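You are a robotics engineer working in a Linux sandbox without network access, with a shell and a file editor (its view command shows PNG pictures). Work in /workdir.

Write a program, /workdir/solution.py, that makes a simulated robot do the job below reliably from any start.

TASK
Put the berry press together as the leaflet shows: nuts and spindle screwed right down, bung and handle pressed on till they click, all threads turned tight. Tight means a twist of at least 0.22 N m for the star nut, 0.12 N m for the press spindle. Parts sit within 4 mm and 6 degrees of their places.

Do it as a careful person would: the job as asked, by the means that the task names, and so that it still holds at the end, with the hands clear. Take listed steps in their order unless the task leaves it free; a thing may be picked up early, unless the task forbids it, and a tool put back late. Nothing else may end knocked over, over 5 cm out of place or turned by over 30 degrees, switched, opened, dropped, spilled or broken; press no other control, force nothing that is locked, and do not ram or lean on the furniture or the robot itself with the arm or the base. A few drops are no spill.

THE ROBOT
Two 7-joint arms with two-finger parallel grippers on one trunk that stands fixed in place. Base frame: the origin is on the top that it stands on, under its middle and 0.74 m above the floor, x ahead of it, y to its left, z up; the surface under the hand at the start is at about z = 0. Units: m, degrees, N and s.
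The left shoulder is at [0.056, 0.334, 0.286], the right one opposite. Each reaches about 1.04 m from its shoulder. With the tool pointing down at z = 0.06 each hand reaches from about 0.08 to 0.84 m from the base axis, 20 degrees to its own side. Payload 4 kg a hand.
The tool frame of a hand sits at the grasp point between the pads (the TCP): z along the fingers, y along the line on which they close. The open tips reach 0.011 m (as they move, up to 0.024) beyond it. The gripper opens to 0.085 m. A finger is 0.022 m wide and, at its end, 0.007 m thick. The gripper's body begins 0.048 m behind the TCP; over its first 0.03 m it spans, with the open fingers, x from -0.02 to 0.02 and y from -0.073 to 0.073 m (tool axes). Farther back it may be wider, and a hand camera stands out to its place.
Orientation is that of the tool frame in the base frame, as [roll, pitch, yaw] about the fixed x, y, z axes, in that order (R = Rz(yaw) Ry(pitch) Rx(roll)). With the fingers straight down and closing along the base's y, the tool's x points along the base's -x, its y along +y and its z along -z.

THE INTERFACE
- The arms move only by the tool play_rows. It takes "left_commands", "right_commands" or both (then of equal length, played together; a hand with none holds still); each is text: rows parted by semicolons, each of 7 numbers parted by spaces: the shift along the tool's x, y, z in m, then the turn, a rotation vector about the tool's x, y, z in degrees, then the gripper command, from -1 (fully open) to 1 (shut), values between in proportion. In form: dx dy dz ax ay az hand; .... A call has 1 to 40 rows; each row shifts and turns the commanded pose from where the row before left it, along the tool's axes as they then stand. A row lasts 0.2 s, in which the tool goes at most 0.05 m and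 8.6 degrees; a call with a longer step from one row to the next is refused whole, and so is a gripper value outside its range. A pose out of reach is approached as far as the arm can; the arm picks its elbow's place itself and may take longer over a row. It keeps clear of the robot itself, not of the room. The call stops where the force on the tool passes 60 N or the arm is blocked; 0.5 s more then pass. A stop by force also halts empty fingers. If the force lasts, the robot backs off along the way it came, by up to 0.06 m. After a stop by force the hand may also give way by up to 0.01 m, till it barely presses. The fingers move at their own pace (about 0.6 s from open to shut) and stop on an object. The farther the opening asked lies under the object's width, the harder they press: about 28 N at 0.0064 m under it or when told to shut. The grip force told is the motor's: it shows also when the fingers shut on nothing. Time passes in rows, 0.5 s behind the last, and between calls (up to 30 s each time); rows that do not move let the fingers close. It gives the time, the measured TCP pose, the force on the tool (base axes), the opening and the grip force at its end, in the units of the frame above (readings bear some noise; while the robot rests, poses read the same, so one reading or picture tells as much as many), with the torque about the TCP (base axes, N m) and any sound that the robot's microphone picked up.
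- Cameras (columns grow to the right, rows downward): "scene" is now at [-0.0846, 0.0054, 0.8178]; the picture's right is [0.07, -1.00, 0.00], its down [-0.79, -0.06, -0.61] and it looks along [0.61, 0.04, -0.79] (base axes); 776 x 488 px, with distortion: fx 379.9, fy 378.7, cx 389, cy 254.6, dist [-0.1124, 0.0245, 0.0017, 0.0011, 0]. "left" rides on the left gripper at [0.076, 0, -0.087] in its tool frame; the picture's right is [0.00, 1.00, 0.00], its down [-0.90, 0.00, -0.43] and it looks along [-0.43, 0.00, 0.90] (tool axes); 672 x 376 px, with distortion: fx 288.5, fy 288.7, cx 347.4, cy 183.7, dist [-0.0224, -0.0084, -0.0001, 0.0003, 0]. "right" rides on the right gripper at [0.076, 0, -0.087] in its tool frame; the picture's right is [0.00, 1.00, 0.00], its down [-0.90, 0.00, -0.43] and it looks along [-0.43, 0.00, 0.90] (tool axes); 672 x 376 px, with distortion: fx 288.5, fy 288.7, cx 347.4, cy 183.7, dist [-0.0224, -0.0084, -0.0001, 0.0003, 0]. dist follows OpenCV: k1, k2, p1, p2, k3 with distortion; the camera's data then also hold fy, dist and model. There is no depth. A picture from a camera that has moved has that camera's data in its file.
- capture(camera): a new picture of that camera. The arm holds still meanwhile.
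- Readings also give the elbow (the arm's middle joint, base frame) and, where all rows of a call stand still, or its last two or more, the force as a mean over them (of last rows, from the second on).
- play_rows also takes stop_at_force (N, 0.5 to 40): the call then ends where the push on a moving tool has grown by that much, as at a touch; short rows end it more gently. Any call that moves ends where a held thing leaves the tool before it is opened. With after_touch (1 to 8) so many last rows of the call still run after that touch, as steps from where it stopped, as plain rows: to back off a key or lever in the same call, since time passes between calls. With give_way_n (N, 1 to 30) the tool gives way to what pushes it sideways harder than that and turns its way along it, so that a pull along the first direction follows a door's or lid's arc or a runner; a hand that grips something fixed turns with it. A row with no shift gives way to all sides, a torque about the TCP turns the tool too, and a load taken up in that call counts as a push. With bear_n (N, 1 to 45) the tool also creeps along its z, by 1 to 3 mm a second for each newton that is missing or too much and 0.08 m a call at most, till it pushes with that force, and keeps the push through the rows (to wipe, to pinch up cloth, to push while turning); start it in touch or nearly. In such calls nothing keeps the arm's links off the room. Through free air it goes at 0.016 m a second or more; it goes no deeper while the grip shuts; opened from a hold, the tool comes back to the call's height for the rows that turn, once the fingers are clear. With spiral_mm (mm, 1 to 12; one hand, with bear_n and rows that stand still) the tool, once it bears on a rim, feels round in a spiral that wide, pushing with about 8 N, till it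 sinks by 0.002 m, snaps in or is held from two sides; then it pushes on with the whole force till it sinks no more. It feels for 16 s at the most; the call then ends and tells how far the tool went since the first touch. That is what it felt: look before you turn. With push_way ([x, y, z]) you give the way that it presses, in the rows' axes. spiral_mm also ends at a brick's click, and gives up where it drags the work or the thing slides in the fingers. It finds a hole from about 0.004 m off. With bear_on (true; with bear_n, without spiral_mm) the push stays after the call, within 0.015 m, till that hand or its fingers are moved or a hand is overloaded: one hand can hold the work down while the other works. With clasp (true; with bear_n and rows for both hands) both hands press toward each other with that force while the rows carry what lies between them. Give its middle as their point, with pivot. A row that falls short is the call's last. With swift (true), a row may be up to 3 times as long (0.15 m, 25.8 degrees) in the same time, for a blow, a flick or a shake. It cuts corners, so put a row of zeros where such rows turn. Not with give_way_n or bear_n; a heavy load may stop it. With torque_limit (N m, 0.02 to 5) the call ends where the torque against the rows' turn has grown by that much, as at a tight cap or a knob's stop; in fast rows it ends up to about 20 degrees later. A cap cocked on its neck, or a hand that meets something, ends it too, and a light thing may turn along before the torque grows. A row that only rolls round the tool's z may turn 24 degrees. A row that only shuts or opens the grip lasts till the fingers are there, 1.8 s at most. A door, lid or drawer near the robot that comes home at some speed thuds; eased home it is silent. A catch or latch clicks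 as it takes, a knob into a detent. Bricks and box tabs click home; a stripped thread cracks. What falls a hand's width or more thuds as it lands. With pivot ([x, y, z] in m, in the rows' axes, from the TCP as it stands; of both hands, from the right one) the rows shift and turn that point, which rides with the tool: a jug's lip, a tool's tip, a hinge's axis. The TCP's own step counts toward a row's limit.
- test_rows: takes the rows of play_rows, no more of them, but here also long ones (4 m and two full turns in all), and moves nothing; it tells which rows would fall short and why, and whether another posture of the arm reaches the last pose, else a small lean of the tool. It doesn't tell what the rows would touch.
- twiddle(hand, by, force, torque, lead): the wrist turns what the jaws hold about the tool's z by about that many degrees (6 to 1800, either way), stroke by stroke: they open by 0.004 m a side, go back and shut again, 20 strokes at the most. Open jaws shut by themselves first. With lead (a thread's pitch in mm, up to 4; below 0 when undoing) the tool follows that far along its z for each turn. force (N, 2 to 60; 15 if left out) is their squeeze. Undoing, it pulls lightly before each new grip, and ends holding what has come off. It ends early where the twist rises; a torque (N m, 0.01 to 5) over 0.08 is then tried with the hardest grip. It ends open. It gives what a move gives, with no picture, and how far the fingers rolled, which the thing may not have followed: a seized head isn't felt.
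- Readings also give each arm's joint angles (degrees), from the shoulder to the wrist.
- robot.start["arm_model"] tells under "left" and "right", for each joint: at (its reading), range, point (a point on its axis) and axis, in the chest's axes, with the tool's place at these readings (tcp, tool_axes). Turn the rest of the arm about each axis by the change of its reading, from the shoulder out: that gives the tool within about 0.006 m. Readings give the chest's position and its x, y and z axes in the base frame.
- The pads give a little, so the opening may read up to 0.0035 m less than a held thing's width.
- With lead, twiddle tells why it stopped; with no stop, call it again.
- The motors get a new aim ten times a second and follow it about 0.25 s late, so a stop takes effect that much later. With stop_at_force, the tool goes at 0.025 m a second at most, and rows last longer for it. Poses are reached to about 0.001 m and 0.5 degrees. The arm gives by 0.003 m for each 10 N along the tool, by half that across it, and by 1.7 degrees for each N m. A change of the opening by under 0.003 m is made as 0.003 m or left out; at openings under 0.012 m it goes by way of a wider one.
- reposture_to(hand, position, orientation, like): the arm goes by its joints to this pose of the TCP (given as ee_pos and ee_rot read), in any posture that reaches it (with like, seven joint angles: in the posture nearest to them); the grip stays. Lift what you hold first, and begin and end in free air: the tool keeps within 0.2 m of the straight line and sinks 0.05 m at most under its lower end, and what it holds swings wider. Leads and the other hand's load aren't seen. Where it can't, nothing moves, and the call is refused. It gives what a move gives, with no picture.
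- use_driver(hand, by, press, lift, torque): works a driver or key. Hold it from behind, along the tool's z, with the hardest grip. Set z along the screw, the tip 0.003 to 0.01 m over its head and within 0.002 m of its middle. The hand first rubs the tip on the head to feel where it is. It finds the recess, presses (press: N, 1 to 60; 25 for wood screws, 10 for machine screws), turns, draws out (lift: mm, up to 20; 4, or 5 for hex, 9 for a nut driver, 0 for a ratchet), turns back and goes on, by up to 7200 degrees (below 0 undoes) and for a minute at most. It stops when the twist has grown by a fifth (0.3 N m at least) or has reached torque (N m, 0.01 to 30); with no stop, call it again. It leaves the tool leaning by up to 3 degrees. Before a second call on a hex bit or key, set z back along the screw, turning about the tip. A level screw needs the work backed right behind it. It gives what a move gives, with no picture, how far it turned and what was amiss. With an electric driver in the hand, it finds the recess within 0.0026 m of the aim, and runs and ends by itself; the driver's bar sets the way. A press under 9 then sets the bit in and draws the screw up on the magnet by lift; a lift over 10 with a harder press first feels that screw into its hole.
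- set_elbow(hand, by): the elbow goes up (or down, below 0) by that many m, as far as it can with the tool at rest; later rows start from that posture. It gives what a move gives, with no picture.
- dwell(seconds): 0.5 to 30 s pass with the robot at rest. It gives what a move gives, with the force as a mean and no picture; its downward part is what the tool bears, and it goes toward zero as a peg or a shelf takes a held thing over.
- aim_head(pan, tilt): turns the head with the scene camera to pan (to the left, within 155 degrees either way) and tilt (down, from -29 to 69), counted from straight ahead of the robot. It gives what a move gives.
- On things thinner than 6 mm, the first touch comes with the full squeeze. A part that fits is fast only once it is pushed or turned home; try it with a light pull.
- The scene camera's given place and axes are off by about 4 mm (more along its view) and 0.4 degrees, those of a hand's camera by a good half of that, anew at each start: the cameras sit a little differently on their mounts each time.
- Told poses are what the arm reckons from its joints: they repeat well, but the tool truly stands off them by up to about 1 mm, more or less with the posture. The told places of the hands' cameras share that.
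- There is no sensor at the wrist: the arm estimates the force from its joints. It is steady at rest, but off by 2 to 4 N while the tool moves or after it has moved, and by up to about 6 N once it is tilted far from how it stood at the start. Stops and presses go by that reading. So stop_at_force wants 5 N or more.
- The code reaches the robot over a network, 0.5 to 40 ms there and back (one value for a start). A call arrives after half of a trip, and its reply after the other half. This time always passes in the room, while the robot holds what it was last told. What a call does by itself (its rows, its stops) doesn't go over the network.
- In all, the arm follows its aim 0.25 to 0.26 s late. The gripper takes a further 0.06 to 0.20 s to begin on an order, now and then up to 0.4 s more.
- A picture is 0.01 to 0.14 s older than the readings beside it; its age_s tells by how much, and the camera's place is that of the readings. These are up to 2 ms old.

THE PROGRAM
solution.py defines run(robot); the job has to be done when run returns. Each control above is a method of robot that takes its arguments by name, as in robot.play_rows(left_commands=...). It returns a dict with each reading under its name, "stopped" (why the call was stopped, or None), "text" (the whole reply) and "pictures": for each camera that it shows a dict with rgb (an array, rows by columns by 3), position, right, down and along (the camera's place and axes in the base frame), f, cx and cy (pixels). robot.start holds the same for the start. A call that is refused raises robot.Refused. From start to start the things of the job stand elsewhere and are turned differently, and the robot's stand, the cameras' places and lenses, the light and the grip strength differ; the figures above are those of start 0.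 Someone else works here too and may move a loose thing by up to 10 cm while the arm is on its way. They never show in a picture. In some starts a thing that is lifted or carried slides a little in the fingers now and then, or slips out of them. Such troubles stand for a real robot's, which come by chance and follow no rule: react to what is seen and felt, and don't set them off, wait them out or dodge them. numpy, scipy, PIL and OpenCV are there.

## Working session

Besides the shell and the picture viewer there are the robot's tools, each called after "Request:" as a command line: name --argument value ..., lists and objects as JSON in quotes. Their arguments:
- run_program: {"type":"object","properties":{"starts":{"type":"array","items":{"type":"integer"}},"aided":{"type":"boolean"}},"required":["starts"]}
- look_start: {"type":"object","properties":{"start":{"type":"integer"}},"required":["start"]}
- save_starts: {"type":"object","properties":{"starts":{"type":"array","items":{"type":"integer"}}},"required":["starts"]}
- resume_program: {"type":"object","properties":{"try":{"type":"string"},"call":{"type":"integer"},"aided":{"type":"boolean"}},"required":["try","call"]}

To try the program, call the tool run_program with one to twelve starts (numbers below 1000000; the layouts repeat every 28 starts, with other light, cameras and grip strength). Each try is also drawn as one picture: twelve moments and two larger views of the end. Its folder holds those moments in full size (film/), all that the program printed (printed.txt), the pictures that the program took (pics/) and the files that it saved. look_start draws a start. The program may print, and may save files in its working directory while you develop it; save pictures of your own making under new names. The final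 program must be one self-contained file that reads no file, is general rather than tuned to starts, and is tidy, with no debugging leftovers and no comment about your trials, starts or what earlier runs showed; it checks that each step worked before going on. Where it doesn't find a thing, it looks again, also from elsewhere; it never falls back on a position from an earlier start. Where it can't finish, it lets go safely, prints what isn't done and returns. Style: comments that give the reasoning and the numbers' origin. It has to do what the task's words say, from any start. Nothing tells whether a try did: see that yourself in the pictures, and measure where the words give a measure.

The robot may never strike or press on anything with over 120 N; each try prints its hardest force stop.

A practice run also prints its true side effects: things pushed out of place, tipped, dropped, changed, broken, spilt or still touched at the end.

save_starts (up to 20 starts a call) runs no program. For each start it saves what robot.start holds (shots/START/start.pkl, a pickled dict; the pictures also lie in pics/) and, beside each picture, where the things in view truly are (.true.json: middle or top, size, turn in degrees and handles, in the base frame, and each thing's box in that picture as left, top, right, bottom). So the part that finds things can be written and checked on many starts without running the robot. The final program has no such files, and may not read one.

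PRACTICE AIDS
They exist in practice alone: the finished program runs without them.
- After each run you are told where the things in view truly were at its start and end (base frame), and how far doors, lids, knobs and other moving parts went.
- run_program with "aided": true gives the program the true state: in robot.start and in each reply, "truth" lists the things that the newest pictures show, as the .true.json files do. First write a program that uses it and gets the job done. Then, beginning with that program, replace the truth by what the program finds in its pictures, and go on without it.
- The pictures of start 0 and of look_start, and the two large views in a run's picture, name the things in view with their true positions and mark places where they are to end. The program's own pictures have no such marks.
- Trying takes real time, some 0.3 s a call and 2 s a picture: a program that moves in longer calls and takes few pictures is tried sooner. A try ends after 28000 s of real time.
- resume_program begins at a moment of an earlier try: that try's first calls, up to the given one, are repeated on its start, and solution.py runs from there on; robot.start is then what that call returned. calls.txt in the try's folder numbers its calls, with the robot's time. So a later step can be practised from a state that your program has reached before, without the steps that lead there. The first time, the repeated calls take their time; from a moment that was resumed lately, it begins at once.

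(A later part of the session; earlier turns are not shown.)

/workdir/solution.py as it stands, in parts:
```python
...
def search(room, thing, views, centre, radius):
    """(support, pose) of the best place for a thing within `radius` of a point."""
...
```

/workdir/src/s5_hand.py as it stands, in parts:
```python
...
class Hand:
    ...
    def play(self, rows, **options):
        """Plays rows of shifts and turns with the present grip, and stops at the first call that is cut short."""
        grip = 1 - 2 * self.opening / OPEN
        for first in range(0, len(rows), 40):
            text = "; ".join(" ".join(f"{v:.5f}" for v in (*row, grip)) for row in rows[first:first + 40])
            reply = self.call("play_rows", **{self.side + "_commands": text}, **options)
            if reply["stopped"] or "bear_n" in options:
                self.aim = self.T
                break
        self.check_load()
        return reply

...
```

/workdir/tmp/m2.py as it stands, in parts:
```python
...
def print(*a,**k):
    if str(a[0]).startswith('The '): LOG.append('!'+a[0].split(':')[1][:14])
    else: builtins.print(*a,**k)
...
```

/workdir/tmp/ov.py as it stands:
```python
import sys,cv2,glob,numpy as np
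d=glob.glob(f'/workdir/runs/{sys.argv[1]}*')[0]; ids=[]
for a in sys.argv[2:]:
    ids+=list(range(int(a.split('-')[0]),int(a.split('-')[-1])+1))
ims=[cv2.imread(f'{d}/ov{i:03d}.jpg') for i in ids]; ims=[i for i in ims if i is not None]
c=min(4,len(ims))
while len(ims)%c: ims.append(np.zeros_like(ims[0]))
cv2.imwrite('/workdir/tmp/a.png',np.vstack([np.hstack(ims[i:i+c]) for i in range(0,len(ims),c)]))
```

Request:
run_program --starts '[0]' --aided true

```text
start 0: the program ran to its end; ended at 1297 s after 443 calls; force stops 0; side effects: none; picture: runs/024_start0/film.png
truly, at the start (base frame, m): berry press base middle [0.462, 0.033, 0.089], turned 97.0 degrees; drain plate middle [0.643, -0.177, 0.024], turned -88.0 degrees; press basket middle [0.682, -0.336, 0.052], turned -51.0 degrees; wooden ram middle [0.43, -0.251, 0.055], turned -146.0 degrees; press yoke middle [0.529, 0.319, 0.02], turned 97.0 degrees; spacer sleeve middle [0.436, 0.231, 0.075], turned 95.0 degrees; spacer sleeve middle [0.43, 0.3, 0.075], turned 95.0 degrees; star nut middle [0.635, 0.249, 0.02], turned 95.0 degrees; star nut middle [0.661, 0.322, 0.02], turned -131.0 degrees; press spindle middle [0.434, 0.421, 0.021], turned -64.0 degrees; press handle middle [0.554, 0.483, 0.021], turned -34.0 degrees; outlet bung middle [0.583, 0.365, 0.018], turned 51.0 degrees; berry press leaflet middle [0.202, -0.041, 0.133], turned 101.0 degrees; press fittings board middle [0.526, 0.349, 0.02], turned 95.0 degrees; press parts board middle [0.538, -0.266, 0.005], turned 96.0 degrees
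truly, at the end (base frame, m): berry press base middle [0.462, 0.033, 0.089], turned 97.0 degrees; drain plate middle [0.445, 0.031, 0.037], turned -70.0 degrees; press basket middle [0.444, 0.031, 0.071], turned -65.0 degrees; wooden ram middle [0.445, 0.031, 0.098], turned -121.0 degrees; press yoke middle [0.444, 0.03, 0.161], turned 98.0 degrees; spacer sleeve middle [0.433, 0.116, 0.084], turned 81.0 degrees; spacer sleeve middle [0.455, -0.053, 0.084], turned 58.0 degrees; star nut middle [0.455, -0.053, 0.177], turned 156.0 degrees; star nut middle [0.433, 0.115, 0.177], turned -143.0 degrees; press spindle middle [0.444, 0.03, 0.19], turned 163.0 degrees; press handle middle [0.444, 0.03, 0.234], turned -82.0 degrees; outlet bung middle [0.52, 0.041, 0.046], turned 131.0 degrees; citrus press lever middle [0.19, 0.702, 0.386], turned to 80.0 degrees (shut 80.0, open 0.0); press fittings board middle [0.526, 0.349, 0.02], turned 95.0 degrees; press parts board middle [0.538, -0.266, 0.005], turned 96.0 degrees; yellow t-shirt middle [0.279, -0.568, 0.032], its own corners (two of the hem, then the upper outer ends) [[0.275, -0.489, 0.001], [0.283, -0.561, 0.001], [0.181, -0.617, 0.001], [0.356, -0.513, 0.001]], the middle of its top edge [0.257, -0.652, 0.005], 21% lying open
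truly, parts that move: citrus press lever turns from 80 (shut) to 0 (open) degrees: 80 at the start, 80 to 80 on the way, 80 at the end
The spindle: it doesn't lie as it was seen before.
The press is put together.
```

```bash
cd /workdir && sed -n '/ATTEMPT/,$p' runs/024_start0/log.txt | grep -v "  search" | cut -c1-200 | sed 's/stopped in row \([0-9]*\) ([a-z]* hand): the force on [a-z ]*/stop\1/; s/play_rows //' ; cat tmp/o1.txt
```

```text
[   129 # 65 c  61] ATTEMPT bung
[   129 # 65 c  63]   pick bung ('left', 12, array([18.,  0.,  0.]), array([-1.,  0., -0.]), 'lean', 4)
[   169 # 71 c  63]   confirm bung 1.59 d [-0.   0.6  0. ] r [ 0.1 -0.1 -0.4] mid [583.4 364.   17. ] tilt 94 err [ 0.4 -1.  -1. ]
[   174 # 74 c  63]   closed left 12.0 of 12
[   178 # 77 c  63]   held bung 0.90  vs grip d [-0.4  0.4 -0.3] r [0.  0.8 0.3] mid [583.2 363.4  76.3] tilt 93 err [-0.8 -1.6 -2.7]
[   178 # 77 c  64]   pass_over
[   190 # 82 c  64]   held bung 0.87  vs grip d [-0.2  0.3 -0.2] r [0.  1.2 0.3] mid [ 373.6 -315.5  197.6] tilt 20 err [-1.4 -2.5 -1.4]
[   200 # 89 c  64]   closed right 16.8 of 16
[   210 # 95 c  64]   held bung 0.77  vs grip d [-0.2 -0.  -0.1] r [-0.  -1.9  0. ] mid [ 375.8 -313.5  198.5] tilt 22 err [ 0.8 -0.5 -0.5]
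[   217 #100 c  64]   held bung 1.15  vs grip d [-0.   0.1  0. ] r [-0.1 -2.8 -0. ] mid [520.2  40.1 213.5] tilt 1 err [ 1.2  0.1 -0.5]
[   217 #100 c  64]   press 1.05 d [ 0.8  1.1 -0. ] r [0. 0. 0.] at [444.8  31.7  -1.1]
[   224 #103 c  65]   held bung 0.96  vs grip d [ 0.2 -0.   0.2] r [-0.  -3.3  0. ] mid [521.5  42.4  71.7] tilt 1 err [ 1.5  0.4 -0.3]
[   224 #103 c  65]   press 0.97 d [-1.1 -1.  -0. ] r [-0.   0.   0.3] at [443.8  30.7  -1.1]
[   228 #105 c  65]     {'stop_at_force': 7} ['stop11'] p [519.4  41.1  82.1] F [ 1.7  1.3 -2.7] gap 16.4
[   228 #105 c  65]   inserted off 0.5 1.2 0.2 cost 54
[   228 #105 c  65]   press_home
[   229 #106 c  65]     {'bear_n': 15} [] p [519.4  41.   80.2] F [-3.1 -0.9 11.3] gap 16.4
[   230 #107 c  65]     {'bear_n': 23} ['heard: snap'] p [520.7  40.6  74.7] F [-1.3 -2.1 14.1] gap 16.4
[   238 #112 c  65]   seated bung n1 1.49 off 0.4 -0.3 0.1 mid [520.5  40.8  44.5] tilt 0 err [ 0.5 -0.2 -1.5]
[   238 #112 c  65] DONE bung
[   238 #112 c  65] ATTEMPT drain plate
[   238 #112 c  66]   pick drain plate ('right', 22, array([ 0. ,  0. , 35.7]), array([ 0.,  0., -1.]), 'lean', 0)
[   243 #116 c  66]   confirm drain plate 1.06 d [-0.5 -0.5  0.1] r [-0.  -0.3  1.3] mid [ 643.3 -177.4   22.7] tilt 0 err [ 0.3 -0.4 -1.3]
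[   248 #119 c  66]   closed right 22.0 of 22
[   252 #122 c  66]   held drain plate 0.99  vs grip d [-0.   0.  -0.1] r [0. 0. 0.] mid [ 642.5 -176.6   81.9] tilt 0 err [ 0.5  0.4 -1.1]
[   256 #127 c  67]   held drain plate 0.87  vs grip d [-0.  -0.1 -0.2] r [-0.1  0.   0. ] mid [443.6  31.  210.9] tilt 0 err [ 0.6 -0.  -1.1]
[   256 #127 c  67]   press 0.66 d [ 1.3  0.5 -0. ] r [-0.  -0.  -0.2] at [445.1  31.2  -1.1]
[   264 #130 c  67]   held drain plate 0.86  vs grip d [ 0.  -0.1 -0.2] r [-0.2 -0.   0. ] mid [446.6  29.8  68.7] tilt 0 err [ 0.6 -0.2 -1.3]
[   264 #130 c  67]   press 0.93 d [-0.1 -0.2  0. ] r [ 0.   0.  -0.1] at [445.   31.   -1.1]
[   269 #132 c  67]     {'stop_at_force': 7} ['stop18'] p [445.   31.4  56.7] F [ 0.6 -1.3 -1.8] gap 21.6
[   269 #132 c  67]   inserted off 0.5 0.2 0.1 cost 23
[   277 #137 c  67]   seated drain plate n1 0.93 off 0.8 -0.5 0.3 mid [445.3  31.8  35.5] tilt 0 err [ 0.3  0.8 -1.5]
[   277 #137 c  67] DONE drain plate
[   277 #137 c  67] ATTEMPT basket
[   277 #137 c  68]   pick basket ('right', 10, array([ 0., 47., 80.]), array([ 0.,  0., -1.]), 'lean', 0)
[   283 #141 c  69]   confirm basket 1.26 d [-0.1  0.5 -0. ] r [ 1.  -0.3 -0.1] mid [ 682.7 -335.8   50.2] tilt 1 err [ 0.7  0.2 -1.8]
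[   289 #144 c  69]   closed right 10.0 of 10
[   293 #147 c  69]   held basket 0.83  vs grip d [ 0.  -0.4 -0.1] r [0.7 0.8 0.6] mid [ 683.6 -335.4  109.7] tilt 1 err [ 1.6 -0.4 -2.3]
[   299 #152 c  69]   held basket 0.88  vs grip d [-0.1 -0.5 -0.2] r [0.8 0.7 0.9] mid [445.2  31.1 238.5] tilt 0 err [ 1.2  0.1 -2.5]
[   299 #152 c  70]   press 0.91 d [-0.1 -0.3  0. ] r [-0.  -0.  -0.1] at [444.9  30.7  -1.1]
[   307 #155 c  70]   held basket 0.87  vs grip d [-0.3 -0.5 -0.4] r [0.7 0.7 1.1] mid [446.4  30.4  86.7] tilt 0 err [ 1.4  0.4 -2.3]
[   307 #155 c  70]   press 0.88 d [-0.  0.  0.] r [0. 0. 0.] at [444.9  30.7  -1. ]
[   310 #157 c  70]   inserted off 0.1 -2.3 0.2 cost 29
[   317 #162 c  70]   seated basket n1 1.05 off 0.3 -0.5 0.9 mid [444.3  30.4  69.5] tilt 1 err [ 1.3 -0.6 -1.5]
[   317 #162 c  70] DONE basket
[   317 #162 c  70] ATTEMPT ram
[   317 #162 c  71]   pick ram ('right', 24, array([ 0. ,  0. , 73.6]), array([ 0.,  0., -1.]), 'lean', 0)
[   324 #167 c  72]   confirm ram 1.10 d [ 0.1 -0.9  0.4] r [ 0.4 -0.2 -0. ] mid [ 430.3 -251.6   54.1] tilt 0 err [ 0.3 -0.6 -0.9]
[   329 #170 c  72]   closed right 24.0 of 24
[   333 #173 c  72]   held ram 0.85  vs grip d [ 0.2 -0.   0.1] r [ 0.   0.1 -0. ] mid [ 429.7 -251.7  113.7] tilt 0 err [ 0.7  0.3 -0.3]
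[   339 #178 c  72]   held ram 0.77  vs grip d [0.2 0.  0.1] r [ 0.   0.3 -0. ] mid [444.7  30.4 241.3] tilt 0 err [ 0.7  0.4 -0.7]
[   339 #178 c  72]   press 0.62 d [-0.5  0.1 -0. ] r [-0. -0.  0.] at [444.4  30.9  -1. ]
[   344 #181 c  72]   held ram 0.77  vs grip d [0.2 0.1 0.1] r [-0.   0.3 -0. ] mid [444.6  31.  169.9] tilt 0 err [ 0.6 -0.  -1.1]
[   344 #181 c  72]   press 0.56 d [-0.  0. -0.] r [ 0. -0. -0.] at [444.4  30.9  -1. ]
[   354 #183 c  73]     {'stop_at_force': 7} ['stop38'] p [444.9  31.3 125. ] F [ 0.   1.  -1.3] gap 24.0
[   354 #183 c  73]   inserted off 0.8 -0.2 0.4 cost 38
[   359 #188 c  73]   seated ram n1 0.83 off 0.9 0.6 0.5 mid [445.2  30.9  97.6] tilt 1 err [ 0.2 -0.1 -0.4]
[   359 #188 c  73] DONE ram
[   359 #188 c  73] ATTEMPT sleeve
[   359 #188 c  83]   pick sleeve ('left', 19, array([  0. ,   0. , 140.9]), array([ 0.,  0., -1.]), 'lean', 0)
[   379 #194 c  83]   confirm sleeve 1.13 d [ 0.4  0.2 -0. ] r [ 0.  -0.1 -0. ] mid [436.3 229.7  73.8] tilt 0 err [ 0.3 -1.3 -1.2]
[   384 #197 c  83]   closed left 18.4 of 19
[   388 #200 c  83]   held sleeve 1.16  vs grip d [-0.4  0.  -0.3] r [-0.2  0.6  0. ] mid [435.8 230.  133.1] tilt 0 err [-0.2 -1.  -1.9]
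[   394 #205 c  84]   held sleeve 0.88  vs grip d [-0.4  0.  -0.3] r [-0.2  0.8  0. ] mid [434.  114.8 262. ] tilt 0 err [-0.  -1.2 -2. ]
[   394 #205 c  84]   press 0.92 d [-0.9 -1.8  0. ] r [-0.  -0.   0.2] at [443.4  29.1  -1. ]
[   396 #208 c  84]   held sleeve 0.92  vs grip d [-0.4  0.  -0.3] r [-0.1  0.7  0. ] mid [433.3 113.5 254. ] tilt 0 err [ 0.3 -0.5 -2. ]
[   396 #208 c  84]   press 0.94 d [-0.3  0.1 -0. ] r [-0. -0. -0.] at [443.2  29.3  -1. ]
[   416 #212 c  84]     {'stop_at_force': 7} ['stop7'] p [432.9 114.7 156.6] F [-0.3  0.7  2.2] gap 18.4
[   416 #212 c  84]   inserted off 2.5 -0.9 0.3 cost 61
[   420 #216 c  84]   seated sleeve n1 1.04 off 0.4 0.4 0.4 mid [432.5 114.1  83.3] tilt 0 err [-0.5 -1.9 -0.7]
[   420 #216 c  84] DONE sleeve
[   420 #216 c  84] ATTEMPT sleeve
[   420 #216 c  92]   pick sleeve ('left', 19, array([  0. ,   0. , 140.9]), array([ 0.,  0., -1.]), 'lean', 0)
[   432 #220 c  92]   confirm sleeve 1.09 d [0.2 0.  0. ] r [ 0.3 -0.2 -0.1] mid [430.1 299.4  73.8] tilt 0 err [ 0.1 -0.6 -1.2]
[   437 #223 c  92]   closed left 17.6 of 19
[   441 #226 c  92]   held sleeve 1.15  vs grip d [-0.4  0.1 -0.3] r [ 0.1  0.4 -0. ] mid [430.2 299.3 133.9] tilt 0 err [ 0.2 -0.7 -1.1]
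[   446 #231 c  93]   held sleeve 0.87  vs grip d [0.2 0.1 0.1] r [ 0.1  0.3 -0. ] mid [453.7 -54.8 261.3] tilt 0 err [-1.3 -0.8 -0.7]
[   446 #231 c  93]   press 0.74 d [0.1 0.1 0. ] r [-0. -0. -0.] at [443.3  29.3  -1. ]
[   449 #234 c  93]   held sleeve 0.88  vs grip d [0.3 0.  0.2] r [ 0.   0.4 -0. ] mid [453.5 -55.5 254.3] tilt 0 err [-1.5 -1.5 -0.7]
[   449 #234 c  93]   press 0.70 d [-0.2 -0.1  0. ] r [-0.  0.  0.] at [443.1  29.3  -1. ]
[   469 #238 c  93]     {'stop_at_force': 7} ['stop7'] p [454.6 -54.5 158.6] F [-1.1  1.2  1. ] gap 17.6
[   469 #238 c  93]   inserted off 1.1 0.5 0.3 cost 82
[   473 #242 c  94]   seated sleeve n1 1.00 off 0.6 0.4 0.4 mid [453.6 -54.6  83.4] tilt 0 err [-1.4 -1.6 -0.6]
[   473 #242 c  94] DONE sleeve
[   473 #242 c  94] ATTEMPT yoke
[   473 #242 c  96]   pick yoke ('left', 30, array([ 3. ,  0. , 25.2]), array([-0.,  0., -1.]), 'lean', 0)
[   480 #246 c  96]   confirm yoke 1.11 d [ 0.1 -0.1  0.3] r [ 0.2 -0.  -0. ] mid [528.9 318.   19. ] tilt 0 err [-0.1 -1.  -1. ]
[   486 #249 c  96]   closed left 30.0 of 30
[   490 #252 c  96]   held yoke 0.83  vs grip d [-0.2  0.  -0.2] r [ 0.   0.3 -0.1] mid [528.7 318.1  78.6] tilt 0 err [-0.3 -0.9 -0.4]
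[   495 #257 c  97]   held yoke 0.68  vs grip d [-0.1  0.  -0.2] r [ 0.   0.6 -0. ] mid [442.7  29.  207.4] tilt 0 err [-0.3 -1.  -0.6]
[   495 #257 c  97]   press 1.07 d [ 0.6 -0.   0. ] r [-0.  -0.   0.2] at [443.7  29.3  -1. ]
[   497 #260 c  97]   held yoke 0.70  vs grip d [-0.   0.  -0.2] r [ 0.1  0.8 -0. ] mid [444.3  29.9 198.3] tilt 0 err [-0.7 -1.1 -0.7]
[   497 #260 c  97]   press 1.07 d [-0.  -0.1  0. ] r [-0.  -0.   0.1] at [443.7  29.2  -1. ]
[   503 #262 c  97]   inserted off 0.3 0.0 0.5 cost 33
[   507 #266 c  97]   seated yoke n1 0.91 off 0.2 0.4 0.1 mid [443.6  29.3 160.4] tilt 0 err [-0.4 -0.7 -0.6]
[   507 #266 c  97] DONE yoke
[   507 #266 c  97] ATTEMPT star nut
[   507 #266 c  98]   pick star nut ('left', 36, array([ 0. ,  0. , 29.6]), array([ 0.,  0., -1.]), 'lean', 0)
[   512 #270 c  98]   confirm star nut 1.01 d [0.1 0.  0.1] r [-0.6 -0.4 -0.9] mid [661.4 321.   18.9] tilt 1 err [ 0.4 -1.  -1.1]
[   518 #273 c  98]   closed left 32.0 of 36
[   521 #276 c  98]   held star nut 0.55 SLID vs grip d [-0.4 -0.1 -0.3] r [-0.   0.5 -0. ] mid [661.2 321.2  78.6] tilt 2 err [ 0.2 -0.8 -1.4]
[   528 #280 c  98]   HELD2 star nut 0.63 vs grip d [ 0.6 -0.2 -1.7] r [-0.   0.2 -0.3] mid [661.6 320.4  80. ] tilt 1 err [ 0.6 -1.6 -0. ]
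[   540 #287 c  99]   held star nut 0.72  vs grip d [ 0.5 -0.1 -1.7] r [-0.1  1.6 -0.3] mid [432.9 113.4 206.9] tilt 2 err [-0.1 -1.6 -0.1]
[   540 #287 c  99]   press 1.10 d [-0.   0.4  0.1] r [ 0.  -0.  -0.1] at [443.6  29.6  -0.9]
[   542 #290 c  99]   held star nut 0.73  vs grip d [ 0.6  0.1 -1.6] r [-0.1  2.1 -0.3] mid [432.7 113.3 199.1] tilt 0 err [ 0.7 -1.7 -0.9]
[   542 #290 c  99]   press 1.02 d [ 0.4 -0.2  0.1] r [ 0.  -0.   0.1] at [444.   29.4  -0.9]
[   545 #292 c  99]     {'stop_at_force': 7} ['stop8'] p [433.8 113.8 202.3] F [-1.4 -0.2  2. ] gap 32.0
[   545 #292 c  99]   inserted off 0.8 0.6 0.2 cost 44
[   545 #292 c  99]   screw_home
[   546 #293 c  99]     {'bear_n': 4} [] p [433.8 113.8 202.3] F [1.1 0.3 3.7] gap 32.0
[   550 #294 c  99]     {'bear_n': 4} [] p [432.6 114.6 201.9] F [-4.3  0.8  3.6] gap 32.0
[   612 #297 c  99]     twiddle {'hand': 'left', 'by': 720.0, 'force': 15, 'torque': 0.36, 'lead': 1.5} ['fingers rolled: 720.0'] p [433.5 114.6 199.4] F [-1.3  0.   0.6] gap 48.0
[   673 #299 c  99]     twiddle {'hand': 'left', 'by': 720.0, 'force': 15, 'torque': 0.36, 'lead': 1.5} ['fingers rolled: 720.0'] p [433.5 114.3 197.8] F [-1.8  0.7  0.9] gap 48.0
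[   731 #301 c  99]     twiddle {'hand': 'left', 'by': 720.0, 'force': 15, 'torque': 0.36, 'lead': 1.5} ['fingers rolled: 588.0', 'stopped: the twist at the wrist rose to the torq'] p [433.5 114.6 196
[   743 #303 c  99]     twiddle {'hand': 'left', 'by': 60.0, 'force': 15, 'torque': 0.36, 'lead': 1.5} ['fingers rolled: 1.0', 'stopped: the twist at the wrist rose to the torq'] p [433.2 114.6 194.4]
[   747 #307 c  99]   seated star nut n1 0.86 off 0.7 -0.4 0.1 mid [433.2 114.5 175.7] tilt 0 err [ 0.2 -0.5 -1.3]
[   747 #307 c  99] DONE star nut
[   747 #307 c  99] ATTEMPT star nut
[   747 #307 c 100]   pick star nut ('left', 36, array([ 0. ,  0. , 29.6]), array([ 0.,  0., -1.]), 'lean', 0)
[   754 #313 c 100]   confirm star nut 1.02 d [-0.2 -0.2  0.1] r [-0.3  0.6 -1.9] mid [635.1 247.3  19.1] tilt 1 err [ 0.1 -1.7 -0.9]
[   759 #316 c 100]   closed left 32.4 of 36
[   763 #319 c 100]   held star nut 0.68  vs grip d [0.2 0.  0.1] r [-0.   1.2  0. ] mid [635.1 246.6  78.4] tilt 2 err [ 0.1 -1.4 -1.6]
[   772 #323 c 100]   held star nut 0.68  vs grip d [0.2 0.  0.1] r [-0.1  1.9  0.1] mid [455.1 -54.4 218.2] tilt 1 err [-0.9 -0.4 -1.8]
[   772 #323 c 101]   press 0.87 d [-0.2  0.1  0. ] r [-0.  -0.   0.1] at [443.9  29.5  -0.9]
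[   775 #326 c 101]   held star nut 0.67  vs grip d [0.2 0.1 0.1] r [-0.1  2.4  0.2] mid [454.8 -54.7 198.9] tilt 0 err [-0.2 -0.7 -1.1]
[   775 #326 c 101]   press 0.80 d [ 0.   0.3 -0. ] r [ 0. -0. -0.] at [443.9  29.9  -0.9]
[   779 #328 c 101]     {'stop_at_force': 7} ['stop10'] p [455.  -54.5 202.8] F [-0.3 -0.1  2. ] gap 32.0
[   779 #328 c 101]   inserted off 0.2 -0.7 0.2 cost 59
[   779 #328 c 101]   screw_home
[   780 #329 c 101]     {'bear_n': 4} [] p [455.  -54.5 202.8] F [-3.3  2.8  3.7] gap 32.0
[   783 #330 c 101]     {'bear_n': 4} [] p [453.7 -54.3 202.5] F [-0.3  2.5  3.6] gap 32.0
[   844 #333 c 101]     twiddle {'hand': 'left', 'by': 720.0, 'force': 15, 'torque': 0.36, 'lead': 1.5} ['fingers rolled: 720.0'] p [454.  -53.9 198.4] F [-0.2 -0.7 -0.5] gap 48.0
[   904 #335 c 101]     twiddle {'hand': 'left', 'by': 720.0, 'force': 15, 'torque': 0.36, 'lead': 1.5} ['fingers rolled: 720.0'] p [454.3 -53.9 196.6] F [ 0.3 -1.   1.2] gap 48.0
[   971 #337 c 101]     twiddle {'hand': 'left', 'by': 720.0, 'force': 15, 'torque': 0.36, 'lead': 1.5} ['fingers rolled: 611.0', 'stopped: the twist at the wrist rose to the torq'] p [454.3 -54.2 194
[   984 #339 c 101]     twiddle {'hand': 'left', 'by': 60.0, 'force': 15, 'torque': 0.36, 'lead': 1.5} ['fingers rolled: 1.0', 'stopped: the twist at the wrist rose to the torq'] p [454.4 -54.5 194.8]
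[   987 #343 c 102]   seated star nut n1 0.80 off 0.3 -0.2 0.1 mid [454.8 -54.7 176. ] tilt 0 err [-0.2 -1.7 -1. ]
[   987 #343 c 102] DONE star nut
[   987 #343 c 102] ATTEMPT spindle
[   987 #343 c 104]   pick spindle ('left', 29, array([-14.3,   0. ,  68. ]), array([1., 0., 0.]), 'lean', 8)
[   996 #348 c 104] TROUBLE in confirm : it doesn't lie as it was seen before
[   996 #348 c 104] ATTEMPT spindle
[   996 #348 c 104]   locate
[  1010 #357 c 108]   pick spindle ('left', 29, array([14.3,  0. , 68. ]), array([-1.,  0., -0.]), 'lean', 13)
[  1017 #361 c 108]   confirm spindle 0.95 d [-0.6  0.5 -0.1] r [-0.1 -0.  -0.5] mid [437.8 424.7  20.4] tilt 82 err [-0.2  1.7 -0.6]
[  1022 #364 c 108]   closed left 28.8 of 29
[  1026 #367 c 108]   held spindle 0.90  vs grip d [-0.2  0.1 -0.1] r [-0.  -0.3  0.2] mid [437.3 423.2  79.3] tilt 82 err [-0.7  1.2 -0.7]
[  1026 #367 c 110]   pass_over
[  1041 #373 c 110]   held spindle 0.72  vs grip d [-0.1  0.1 -0.1] r [-0.   0.2 -0. ] mid [ 444.9 -185.5  148.1] tilt 49 err [-0.1 -1.5  3.1]
[  1052 #380 c 110]   closed right 29.2 of 29
[  1061 #386 c 110]   held spindle 1.11  vs grip d [-0.1  0.1 -0.1] r [-1.4  1.3  0. ] mid [ 446.2 -185.   145.5] tilt 46 err [ 1.2 -2.   0.5]
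[  1068 #392 c 110]   held spindle 0.98  vs grip d [0.8 0.1 0.6] r [-0.9  1.2  0. ] mid [444.2  30.9 252.5] tilt 1 err [1.2 0.9 3.5]
[  1068 #392 c 111]   press 0.92 d [0.7 2.2 0. ] r [ 0.  -0.  -0.2] at [444.5  32.1  -0.8]
[  1071 #395 c 111]   held spindle 0.93  vs grip d [0.9 0.  0.7] r [-0.8  1.2  0. ] mid [444.1  31.6 228.9] tilt 0 err [1.1 1.6 3.9]
[  1071 #395 c 111]   press 0.90 d [-0.2  0.1  0. ] r [ 0. -0.  0.] at [444.3  32.1  -0.8]
[  1075 #397 c 111]     {'stop_at_force': 7} ['stop11'] p [444.7  31.  246.4] F [-0.2 -0.9  0. ] gap 28.4
[  1075 #397 c 111]   inserted off 1.3 2.6 0.4 cost 32
[  1075 #397 c 111]   screw_home
[  1076 #398 c 111]     {'bear_n': 4} [] p [444.6  31.1 246.4] F [ 1.2 -2.4  1.6] gap 28.4
[  1079 #399 c 111]     {'bear_n': 4} [] p [444.3  30.4 245. ] F [ 0.2 -7.2  3.8] gap 28.4
[  1141 #402 c 111]     twiddle {'hand': 'right', 'by': 720.0, 'force': 15, 'torque': 0.24, 'lead': 4} ['fingers rolled: 720.0'] p [444.1  30.4 234.2] F [-0.2  0.7  1.1] gap 42.8
[  1201 #404 c 111]     twiddle {'hand': 'right', 'by': 720.0, 'force': 15, 'torque': 0.24, 'lead': 4} ['fingers rolled: 720.0'] p [444.1  30.6 226.5] F [ 1.4  0.3 -1.1] gap 42.8
[  1230 #406 c 111]     twiddle {'hand': 'right', 'by': 720.0, 'force': 15, 'torque': 0.24, 'lead': 4} ['fingers rolled: 231.0', 'stopped: the twist at the wrist rose to the torq'] p [444.   30.9 223.
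[  1242 #408 c 111]     twiddle {'hand': 'right', 'by': 60.0, 'force': 15, 'torque': 0.24, 'lead': 4} ['fingers rolled: 2.0', 'stopped: the twist at the wrist rose to the torq'] p [443.7  32.4 223.2] 
[  1247 #412 c 111]   seated spindle n1 1.35 off 0.4 -1.1 0.1 mid [444.5  31.9 188.1] tilt 0 err [ 0.5  1.9 -1.9]
[  1247 #412 c 111] DONE spindle
[  1247 #412 c 111] ATTEMPT handle
[  1247 #412 c 116]   pick handle ('left', 24, array([ 0. ,  0. , 29.6]), array([ 0.,  0., -1.]), 'lean', 0)
[  1262 #418 c 117]   confirm handle 1.22 d [ 0.3  0.1 -0. ] r [-0.2 -0.2 -0.3] mid [554.8 482.4  19.8] tilt 0 err [ 0.8 -0.6 -1.2]
[  1267 #421 c 117]   closed left 23.6 of 24
[  1271 #424 c 117]   held handle 0.87  vs grip d [0.  0.1 0.1] r [ 0.1  0.7 -0.1] mid [554.6 481.9  78.8] tilt 1 err [ 0.6 -1.1 -2.2]
[  1277 #429 c 117]   held handle 0.87  vs grip d [-0.1 -0.2 -0. ] r [ 0.  -0.1  0.4] mid [444.2  32.4 267.1] tilt 1 err [ 0.2 -0.6 -1.9]
[  1277 #429 c 118]   press 0.89 d [-0.7 -2.3 -0. ] r [-0.  -0.   0.2] at [443.6  29.8  -0.8]
[  1280 #432 c 118]   held handle 0.91  vs grip d [-0.1 -0.3 -0. ] r [-0.1 -0.1  0.5] mid [444.3  29.6 259.2] tilt 0 err [ 0.3 -0.4 -1.8]
[  1280 #432 c 119]   press 0.86 d [-0.1 -0.4  0. ] r [ 0. -0.  0.] at [443.5  29.4  -0.8]
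[  1285 #434 c 119]     {'stop_at_force': 7} ['stop16'] p [443.1  29.7 251.3] F [-0.2  0.   1.4] gap 23.6
[  1285 #434 c 119]   inserted off 0.3 -2.5 0.2 cost 63
[  1285 #434 c 119]   press_home
[  1286 #435 c 119]     {'bear_n': 15} [] p [443.3  29.4 251. ] F [-2.1  1.6 12.6] gap 23.6
[  1287 #436 c 119]     {'bear_n': 23} [] p [443.5  29.3 250.8] F [-3.2  2.9 21.2] gap 23.6
[  1288 #437 c 119]     {'bear_n': 31} ['heard: snap'] p [443.2  29.8 248.2] F [-4.2  4.8 26.5] gap 23.6
[  1292 #441 c 119]   seated handle n1 1.07 off 0.3 0.6 0.1 mid [443.7  29.7 231.8] tilt 0 err [-0.3 -0.3 -2.2]
[  1292 #441 c 119] DONE handle
[  1292 #441 c 119]   finish
[  1297 #443 c 119] END
8 sim 1005 cpu 44 bun:l12@18,r16@29,c42 dra:r22@0,c33 bas:l10@0,c20 ram:l24@0,c36 sle:l19@0,c62 sle:l19@0,c64 yok:l30@0,c33 sta:l32@15,PUT,l32@0,c38 sta:l32@15,PUT,l32@0,c33 spi:l12@7,r29@65,c48 han:l24@30,PUT,l24@0,c54
0 sim 927 cpu 30 bun:l12@3,r16@21,c50 dra:r22@0,c24 bas:r10@0,c22 ram:r24@0,c39 sle:l19@0,c60 sle:l19@0,c82 yok:l30@0,c34 sta:l36@0,c33 sta:l36@0,c49 spi:l29@13,r29@49,c30 han:l24@0,c63
1 sim 1013 cpu 35 bun:l12@16,r16@24,c101 dra:r22@0,c31 bas:l10@0,c30 ram:l24@0,c35 sle:l19@0,c60 sle:l19@15,c88 yok:l30@0,c37 sta:l32@0,c54 sta:l36@15,PUT,r36@0,c46 spi:l12@7,r29@26,c43 han:l24@15,PUT,l24@0,c58
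3 sim 936 cpu 32 bun:l12@3,r16@62,c43 dra:r22@0,c24 bas:r10@0,c24 ram:r24@0,c39 sle:l19@0,c69(12s) sle:l19@15,c103 yok:l30@0,c34 sta:l36@0,c36 sta:l36@0,c53 spi:l12@11,r29@35,c27 han:l24@0,c69
  NOWAY ['attempt', 'insert', 'insert'] [ 64.  62. -18.  35.  16.  85. -92.] [28. 33. -8. 68.  4. 80. -5.] [0.51 0.05 0.27] [ 0.  0. -1.] [-20.09] [30.]
  NOWAY ['attempt', 'insert', 'insert'] [ 64.  62. -18.  35.  16.  85. -92.] [  33.   27.   -9.   78.    4.   76. -112.] [0.44 0.02 0.3 ] [ 0.  0. -1.] [-20.09] [30.]
  NOWAY ['attempt', 'fetch', 'pass_over'] [ 64.  62. -18.  35.  16.  85. -92.] [-23.  48.  -7. 107. -65.  92.  32.] [0.45 0.16 0.27] [-0.09 -0.99 -0.07] [-20.09] [30.]
  NOWAY ['attempt', 'fetch', 'pass_over'] [ 64.  62. -18.  35.  16.  85. -92.] [-23.  48.  -7. 107. -65.  92.  32.] [0.45 0.16 0.27] [-0.09 -0.99 -0.07] [-20.09] [30.]
  NOWAY ['attempt', 'insert', 'insert'] [ 64.  62. -18.  35.  16.  85. -92.] [28. 35. -8. 64.  4. 81. 15.] [0.52 0.04 0.4 ] [ 0.  0. -1.] [-20.09] [30.]
4 sim 828 cpu 302 bun:l12@21,r16@35,c35 dra:l22@0,c16 bas:l10@0,c37,NOWAY,! the left arm ,c37,NOWAY,! the left arm ,c37,NOWAY,!  ram:c27,NOWAY,! the left arm ,c27,NOWAY,! the left arm ,c27,NOWAY,! the le sle:NOWAY,! the left arm ,NOWAY,! the left arm ,NOWAY,! the left arm ,NOWA(132s) sle:NOWAY,! the left arm ,NOWAY,! the left arm ,NOWAY,! the left arm ,NOWA(136s) yok:c40,NOWAY,! the left arm ,c40,NOWAY,! the left arm ,c40,NOWAY,! the le sta:PUT,l36@0,c22 sta:l36@0,c34 spi:l12@2,r29@35,c27 han:l24@15,PUT,l24@0,c68
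  NOWAY ['fetch', 'put_down', 'put_down'] [ 10.  66. -17.  38.  30.  71. 114.] [ 58.  51.  -6.  66.  22.  57. 107.] [ 0.43 -0.2   0.11] [ 0.26  0.   -0.97] [29.77] [18.56]
  NOWAY ['fetch', 'put_down', 'put_down'] [ 10.  66. -17.  38.  30.  71. 114.] [ 58.  51.  -6.  66.  22.  57. 107.] [ 0.43 -0.2   0.11] [ 0.26  0.   -0.97] [29.77] [18.56]
  NOWAY ['fetch', 'put_down', 'put_down'] [ 10.  66. -17.  38.  30.  71. 114.] [ 58.  51.  -6.  66.  22.  57. 107.] [ 0.43 -0.2   0.11] [ 0.26  0.   -0.97] [29.77] [18.56]
5 sim 564 cpu 46 bun:l12@16,r16@24,c42 dra:r22@0,c41 bas:l10@0,c34 ram:l24@0,c34 sle:l19@15,c86 sle:l19@0,c61 yok:l30@0,c26 sta:l32@0,c41 sta:l32@15,PUT,NOWAY,! the left arm ,PUT,NOWAY,! the left arm ,PUT,NOWAY,! spi:PUT,NOWAY,! the left arm ,PUT,NOWAY,! the left arm ,PUT,NOWAY,! the le han:PUT,NOWAY,! the left arm ,PUT,NOWAY,! the left arm ,PUT,NOWAY,! the le
9 sim 1031 cpu 31 bun:l12@34,r16@42,c133 dra:r22@0,c30 bas:l10@0,c20 ram:l24@0,c34 sle:l19@0,c59 sle:l19@15,c88 yok:l30@0,c35 sta:l36@15,PUT,l32@0,c40 sta:l32@15,PUT,r36@0,c41 spi:l12@7,r29@25,c52 han:l24@15,PUT,l24@0,c61
  NOWAY ['attempt', 'fetch', 'grasp'] [  6.  45. -27.  62.   4.  80. -79.] [ 66.  48.  -6.  62.   5.  71. -80.] [ 0.28 -0.24  0.16] [ 0.  0. -1.] [30.] [28.37]
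   LIMIT right [ 34.93  60.28 -47.51  14.68  42.74 109.32 -93.36]
10 sim 1064 cpu 38 bun:l36@15,PUT,l12@4,r16@43,c39 dra:l22@7,c62 bas:NOWAY,! the left arm ,l10@0,c33 ram:l24@0,c38 sle:l19@15,c88 sle:l19@0,c62 yok:l30@0,c28 sta:l32@15,PUT,l32@0,c39 sta:l32@15,PUT,l32@0,c62 spi:l12@18,r29@29,c97 han:l24@30,PUT,l24@0,c71
11 sim 937 cpu 27 bun:l12@3,r16@21,c48 dra:r22@0,c25 bas:r10@0,c40 ram:r24@0,c48 sle:r19@15,c87 sle:l19@0,c67 yok:l30@0,c40 sta:l36@3,c38 sta:l32@0,c54 spi:l12@16,r29@12,c36 han:l24@0,c63
13 sim 934 cpu 27 bun:l12@3,r16@62,c40 dra:r22@0,c26 bas:r10@0,c26 ram:r24@0,c46 sle:r19@15,c85 sle:r19@0,c62 yok:l30@0,c28 sta:l32@0,c62 sta:l36@0,c51 spi:l29@20,r29@41,c26 han:l24@0,c77
14 sim 1072 cpu 48 bun:! no hand can g,FAILED dra:r22@0,c29 bas:l10@0,c20 ram:l24@0,c33 sle:l19@0,c69 sle:l19@15,c86 yok:l30@0,c30 sta:l32@15,PUT,r32@0,c40 sta:l36@15,PUT,l36@15,PUT,r36@15,PUT,r32@15,PUT,! no grip on it,r32@0,PUT,(14s) spi:l12@8,r29@21,c54 han:l24@30,PUT,r24@0,c86
16 sim 940 cpu 31 bun:l12@3,r16@39,c33 dra:r22@0,c24 bas:r10@0,c34 ram:r24@15,c53 sle:r19@15,c87 sle:r19@0,c61 yok:l30@0,c41 sta:l36@3,c77 sta:l36@0,c44 spi:r29@17,l29@44,c32 han:l24@0,c70
17 sim 999 cpu 28 bun:l12@33,r16@42,c41 dra:r22@0,c36 bas:l10@0,c28 ram:l24@0,c32 sle:l19@0,c61 sle:l19@0,c64 yok:l30@0,c33 sta:l36@0,c37 sta:l32@15,PUT,l32@0,c34 spi:l12@19,r29@21,c54 han:l24@44,PUT,l24@0,c59
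20 sim 936 cpu 26 bun:l12@3,r16@21,c51 dra:r22@0,c28 bas:r10@0,c24 ram:r24@0,c42 sle:l19@0,c62 sle:l19@0,c82 yok:l30@0,c30 sta:l36@0,c41 sta:l36@0,c56 spi:l12@12,r29@47,c30 han:l24@0,c64
```

View /workdir/runs/024_start0/film.png

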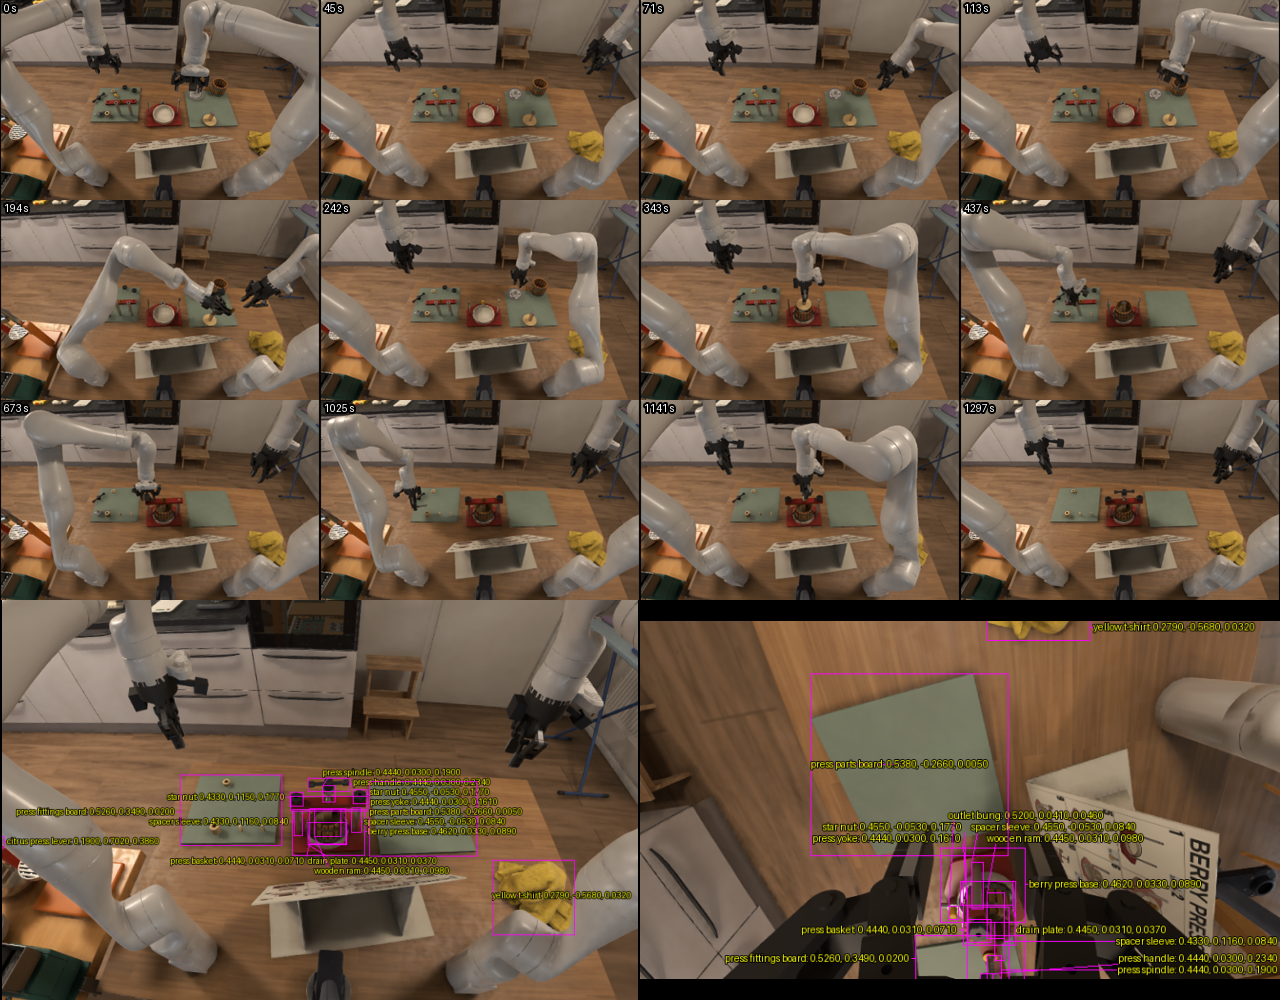

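```bash
cd /workdir && cp solution.py dev/sol_024.py && grep -c . runs/024_start0/log.txt; python - <<'E'
import re
n=0
for l in open('/workdir/runs/024_start0/log.txt'):
    k=2 if 'HELD2' in l else 1 if re.search(r'\]   (held|confirm|press|seated) ',l) and 'search' not in l else 0
    if 'TROUBLE' in l: k=0
    n+=k
    if k and 'nut' in l: print(n,l[:50])
E
python tmp/ov.py 024_start0 54-58 60 62-64 66 68 69
```

```text
227
52 [   512 #270 c  98]   confirm star nut 1.01 d [0.1
53 [   521 #276 c  98]   held star nut 0.55 SLID vs g
55 [   528 #280 c  98]   HELD2 star nut 0.63 vs grip 
56 [   540 #287 c  99]   held star nut 0.72  vs grip 
58 [   542 #290 c  99]   held star nut 0.73  vs grip 
60 [   747 #307 c  99]   seated star nut n1 0.86 off 
61 [   754 #313 c 100]   confirm star nut 1.02 d [-0.
62 [   763 #319 c 100]   held star nut 0.68  vs grip 
63 [   772 #323 c 100]   held star nut 0.68  vs grip 
65 [   775 #326 c 101]   held star nut 0.67  vs grip 
67 [   987 #343 c 102]   seated star nut n1 0.80 off 
```

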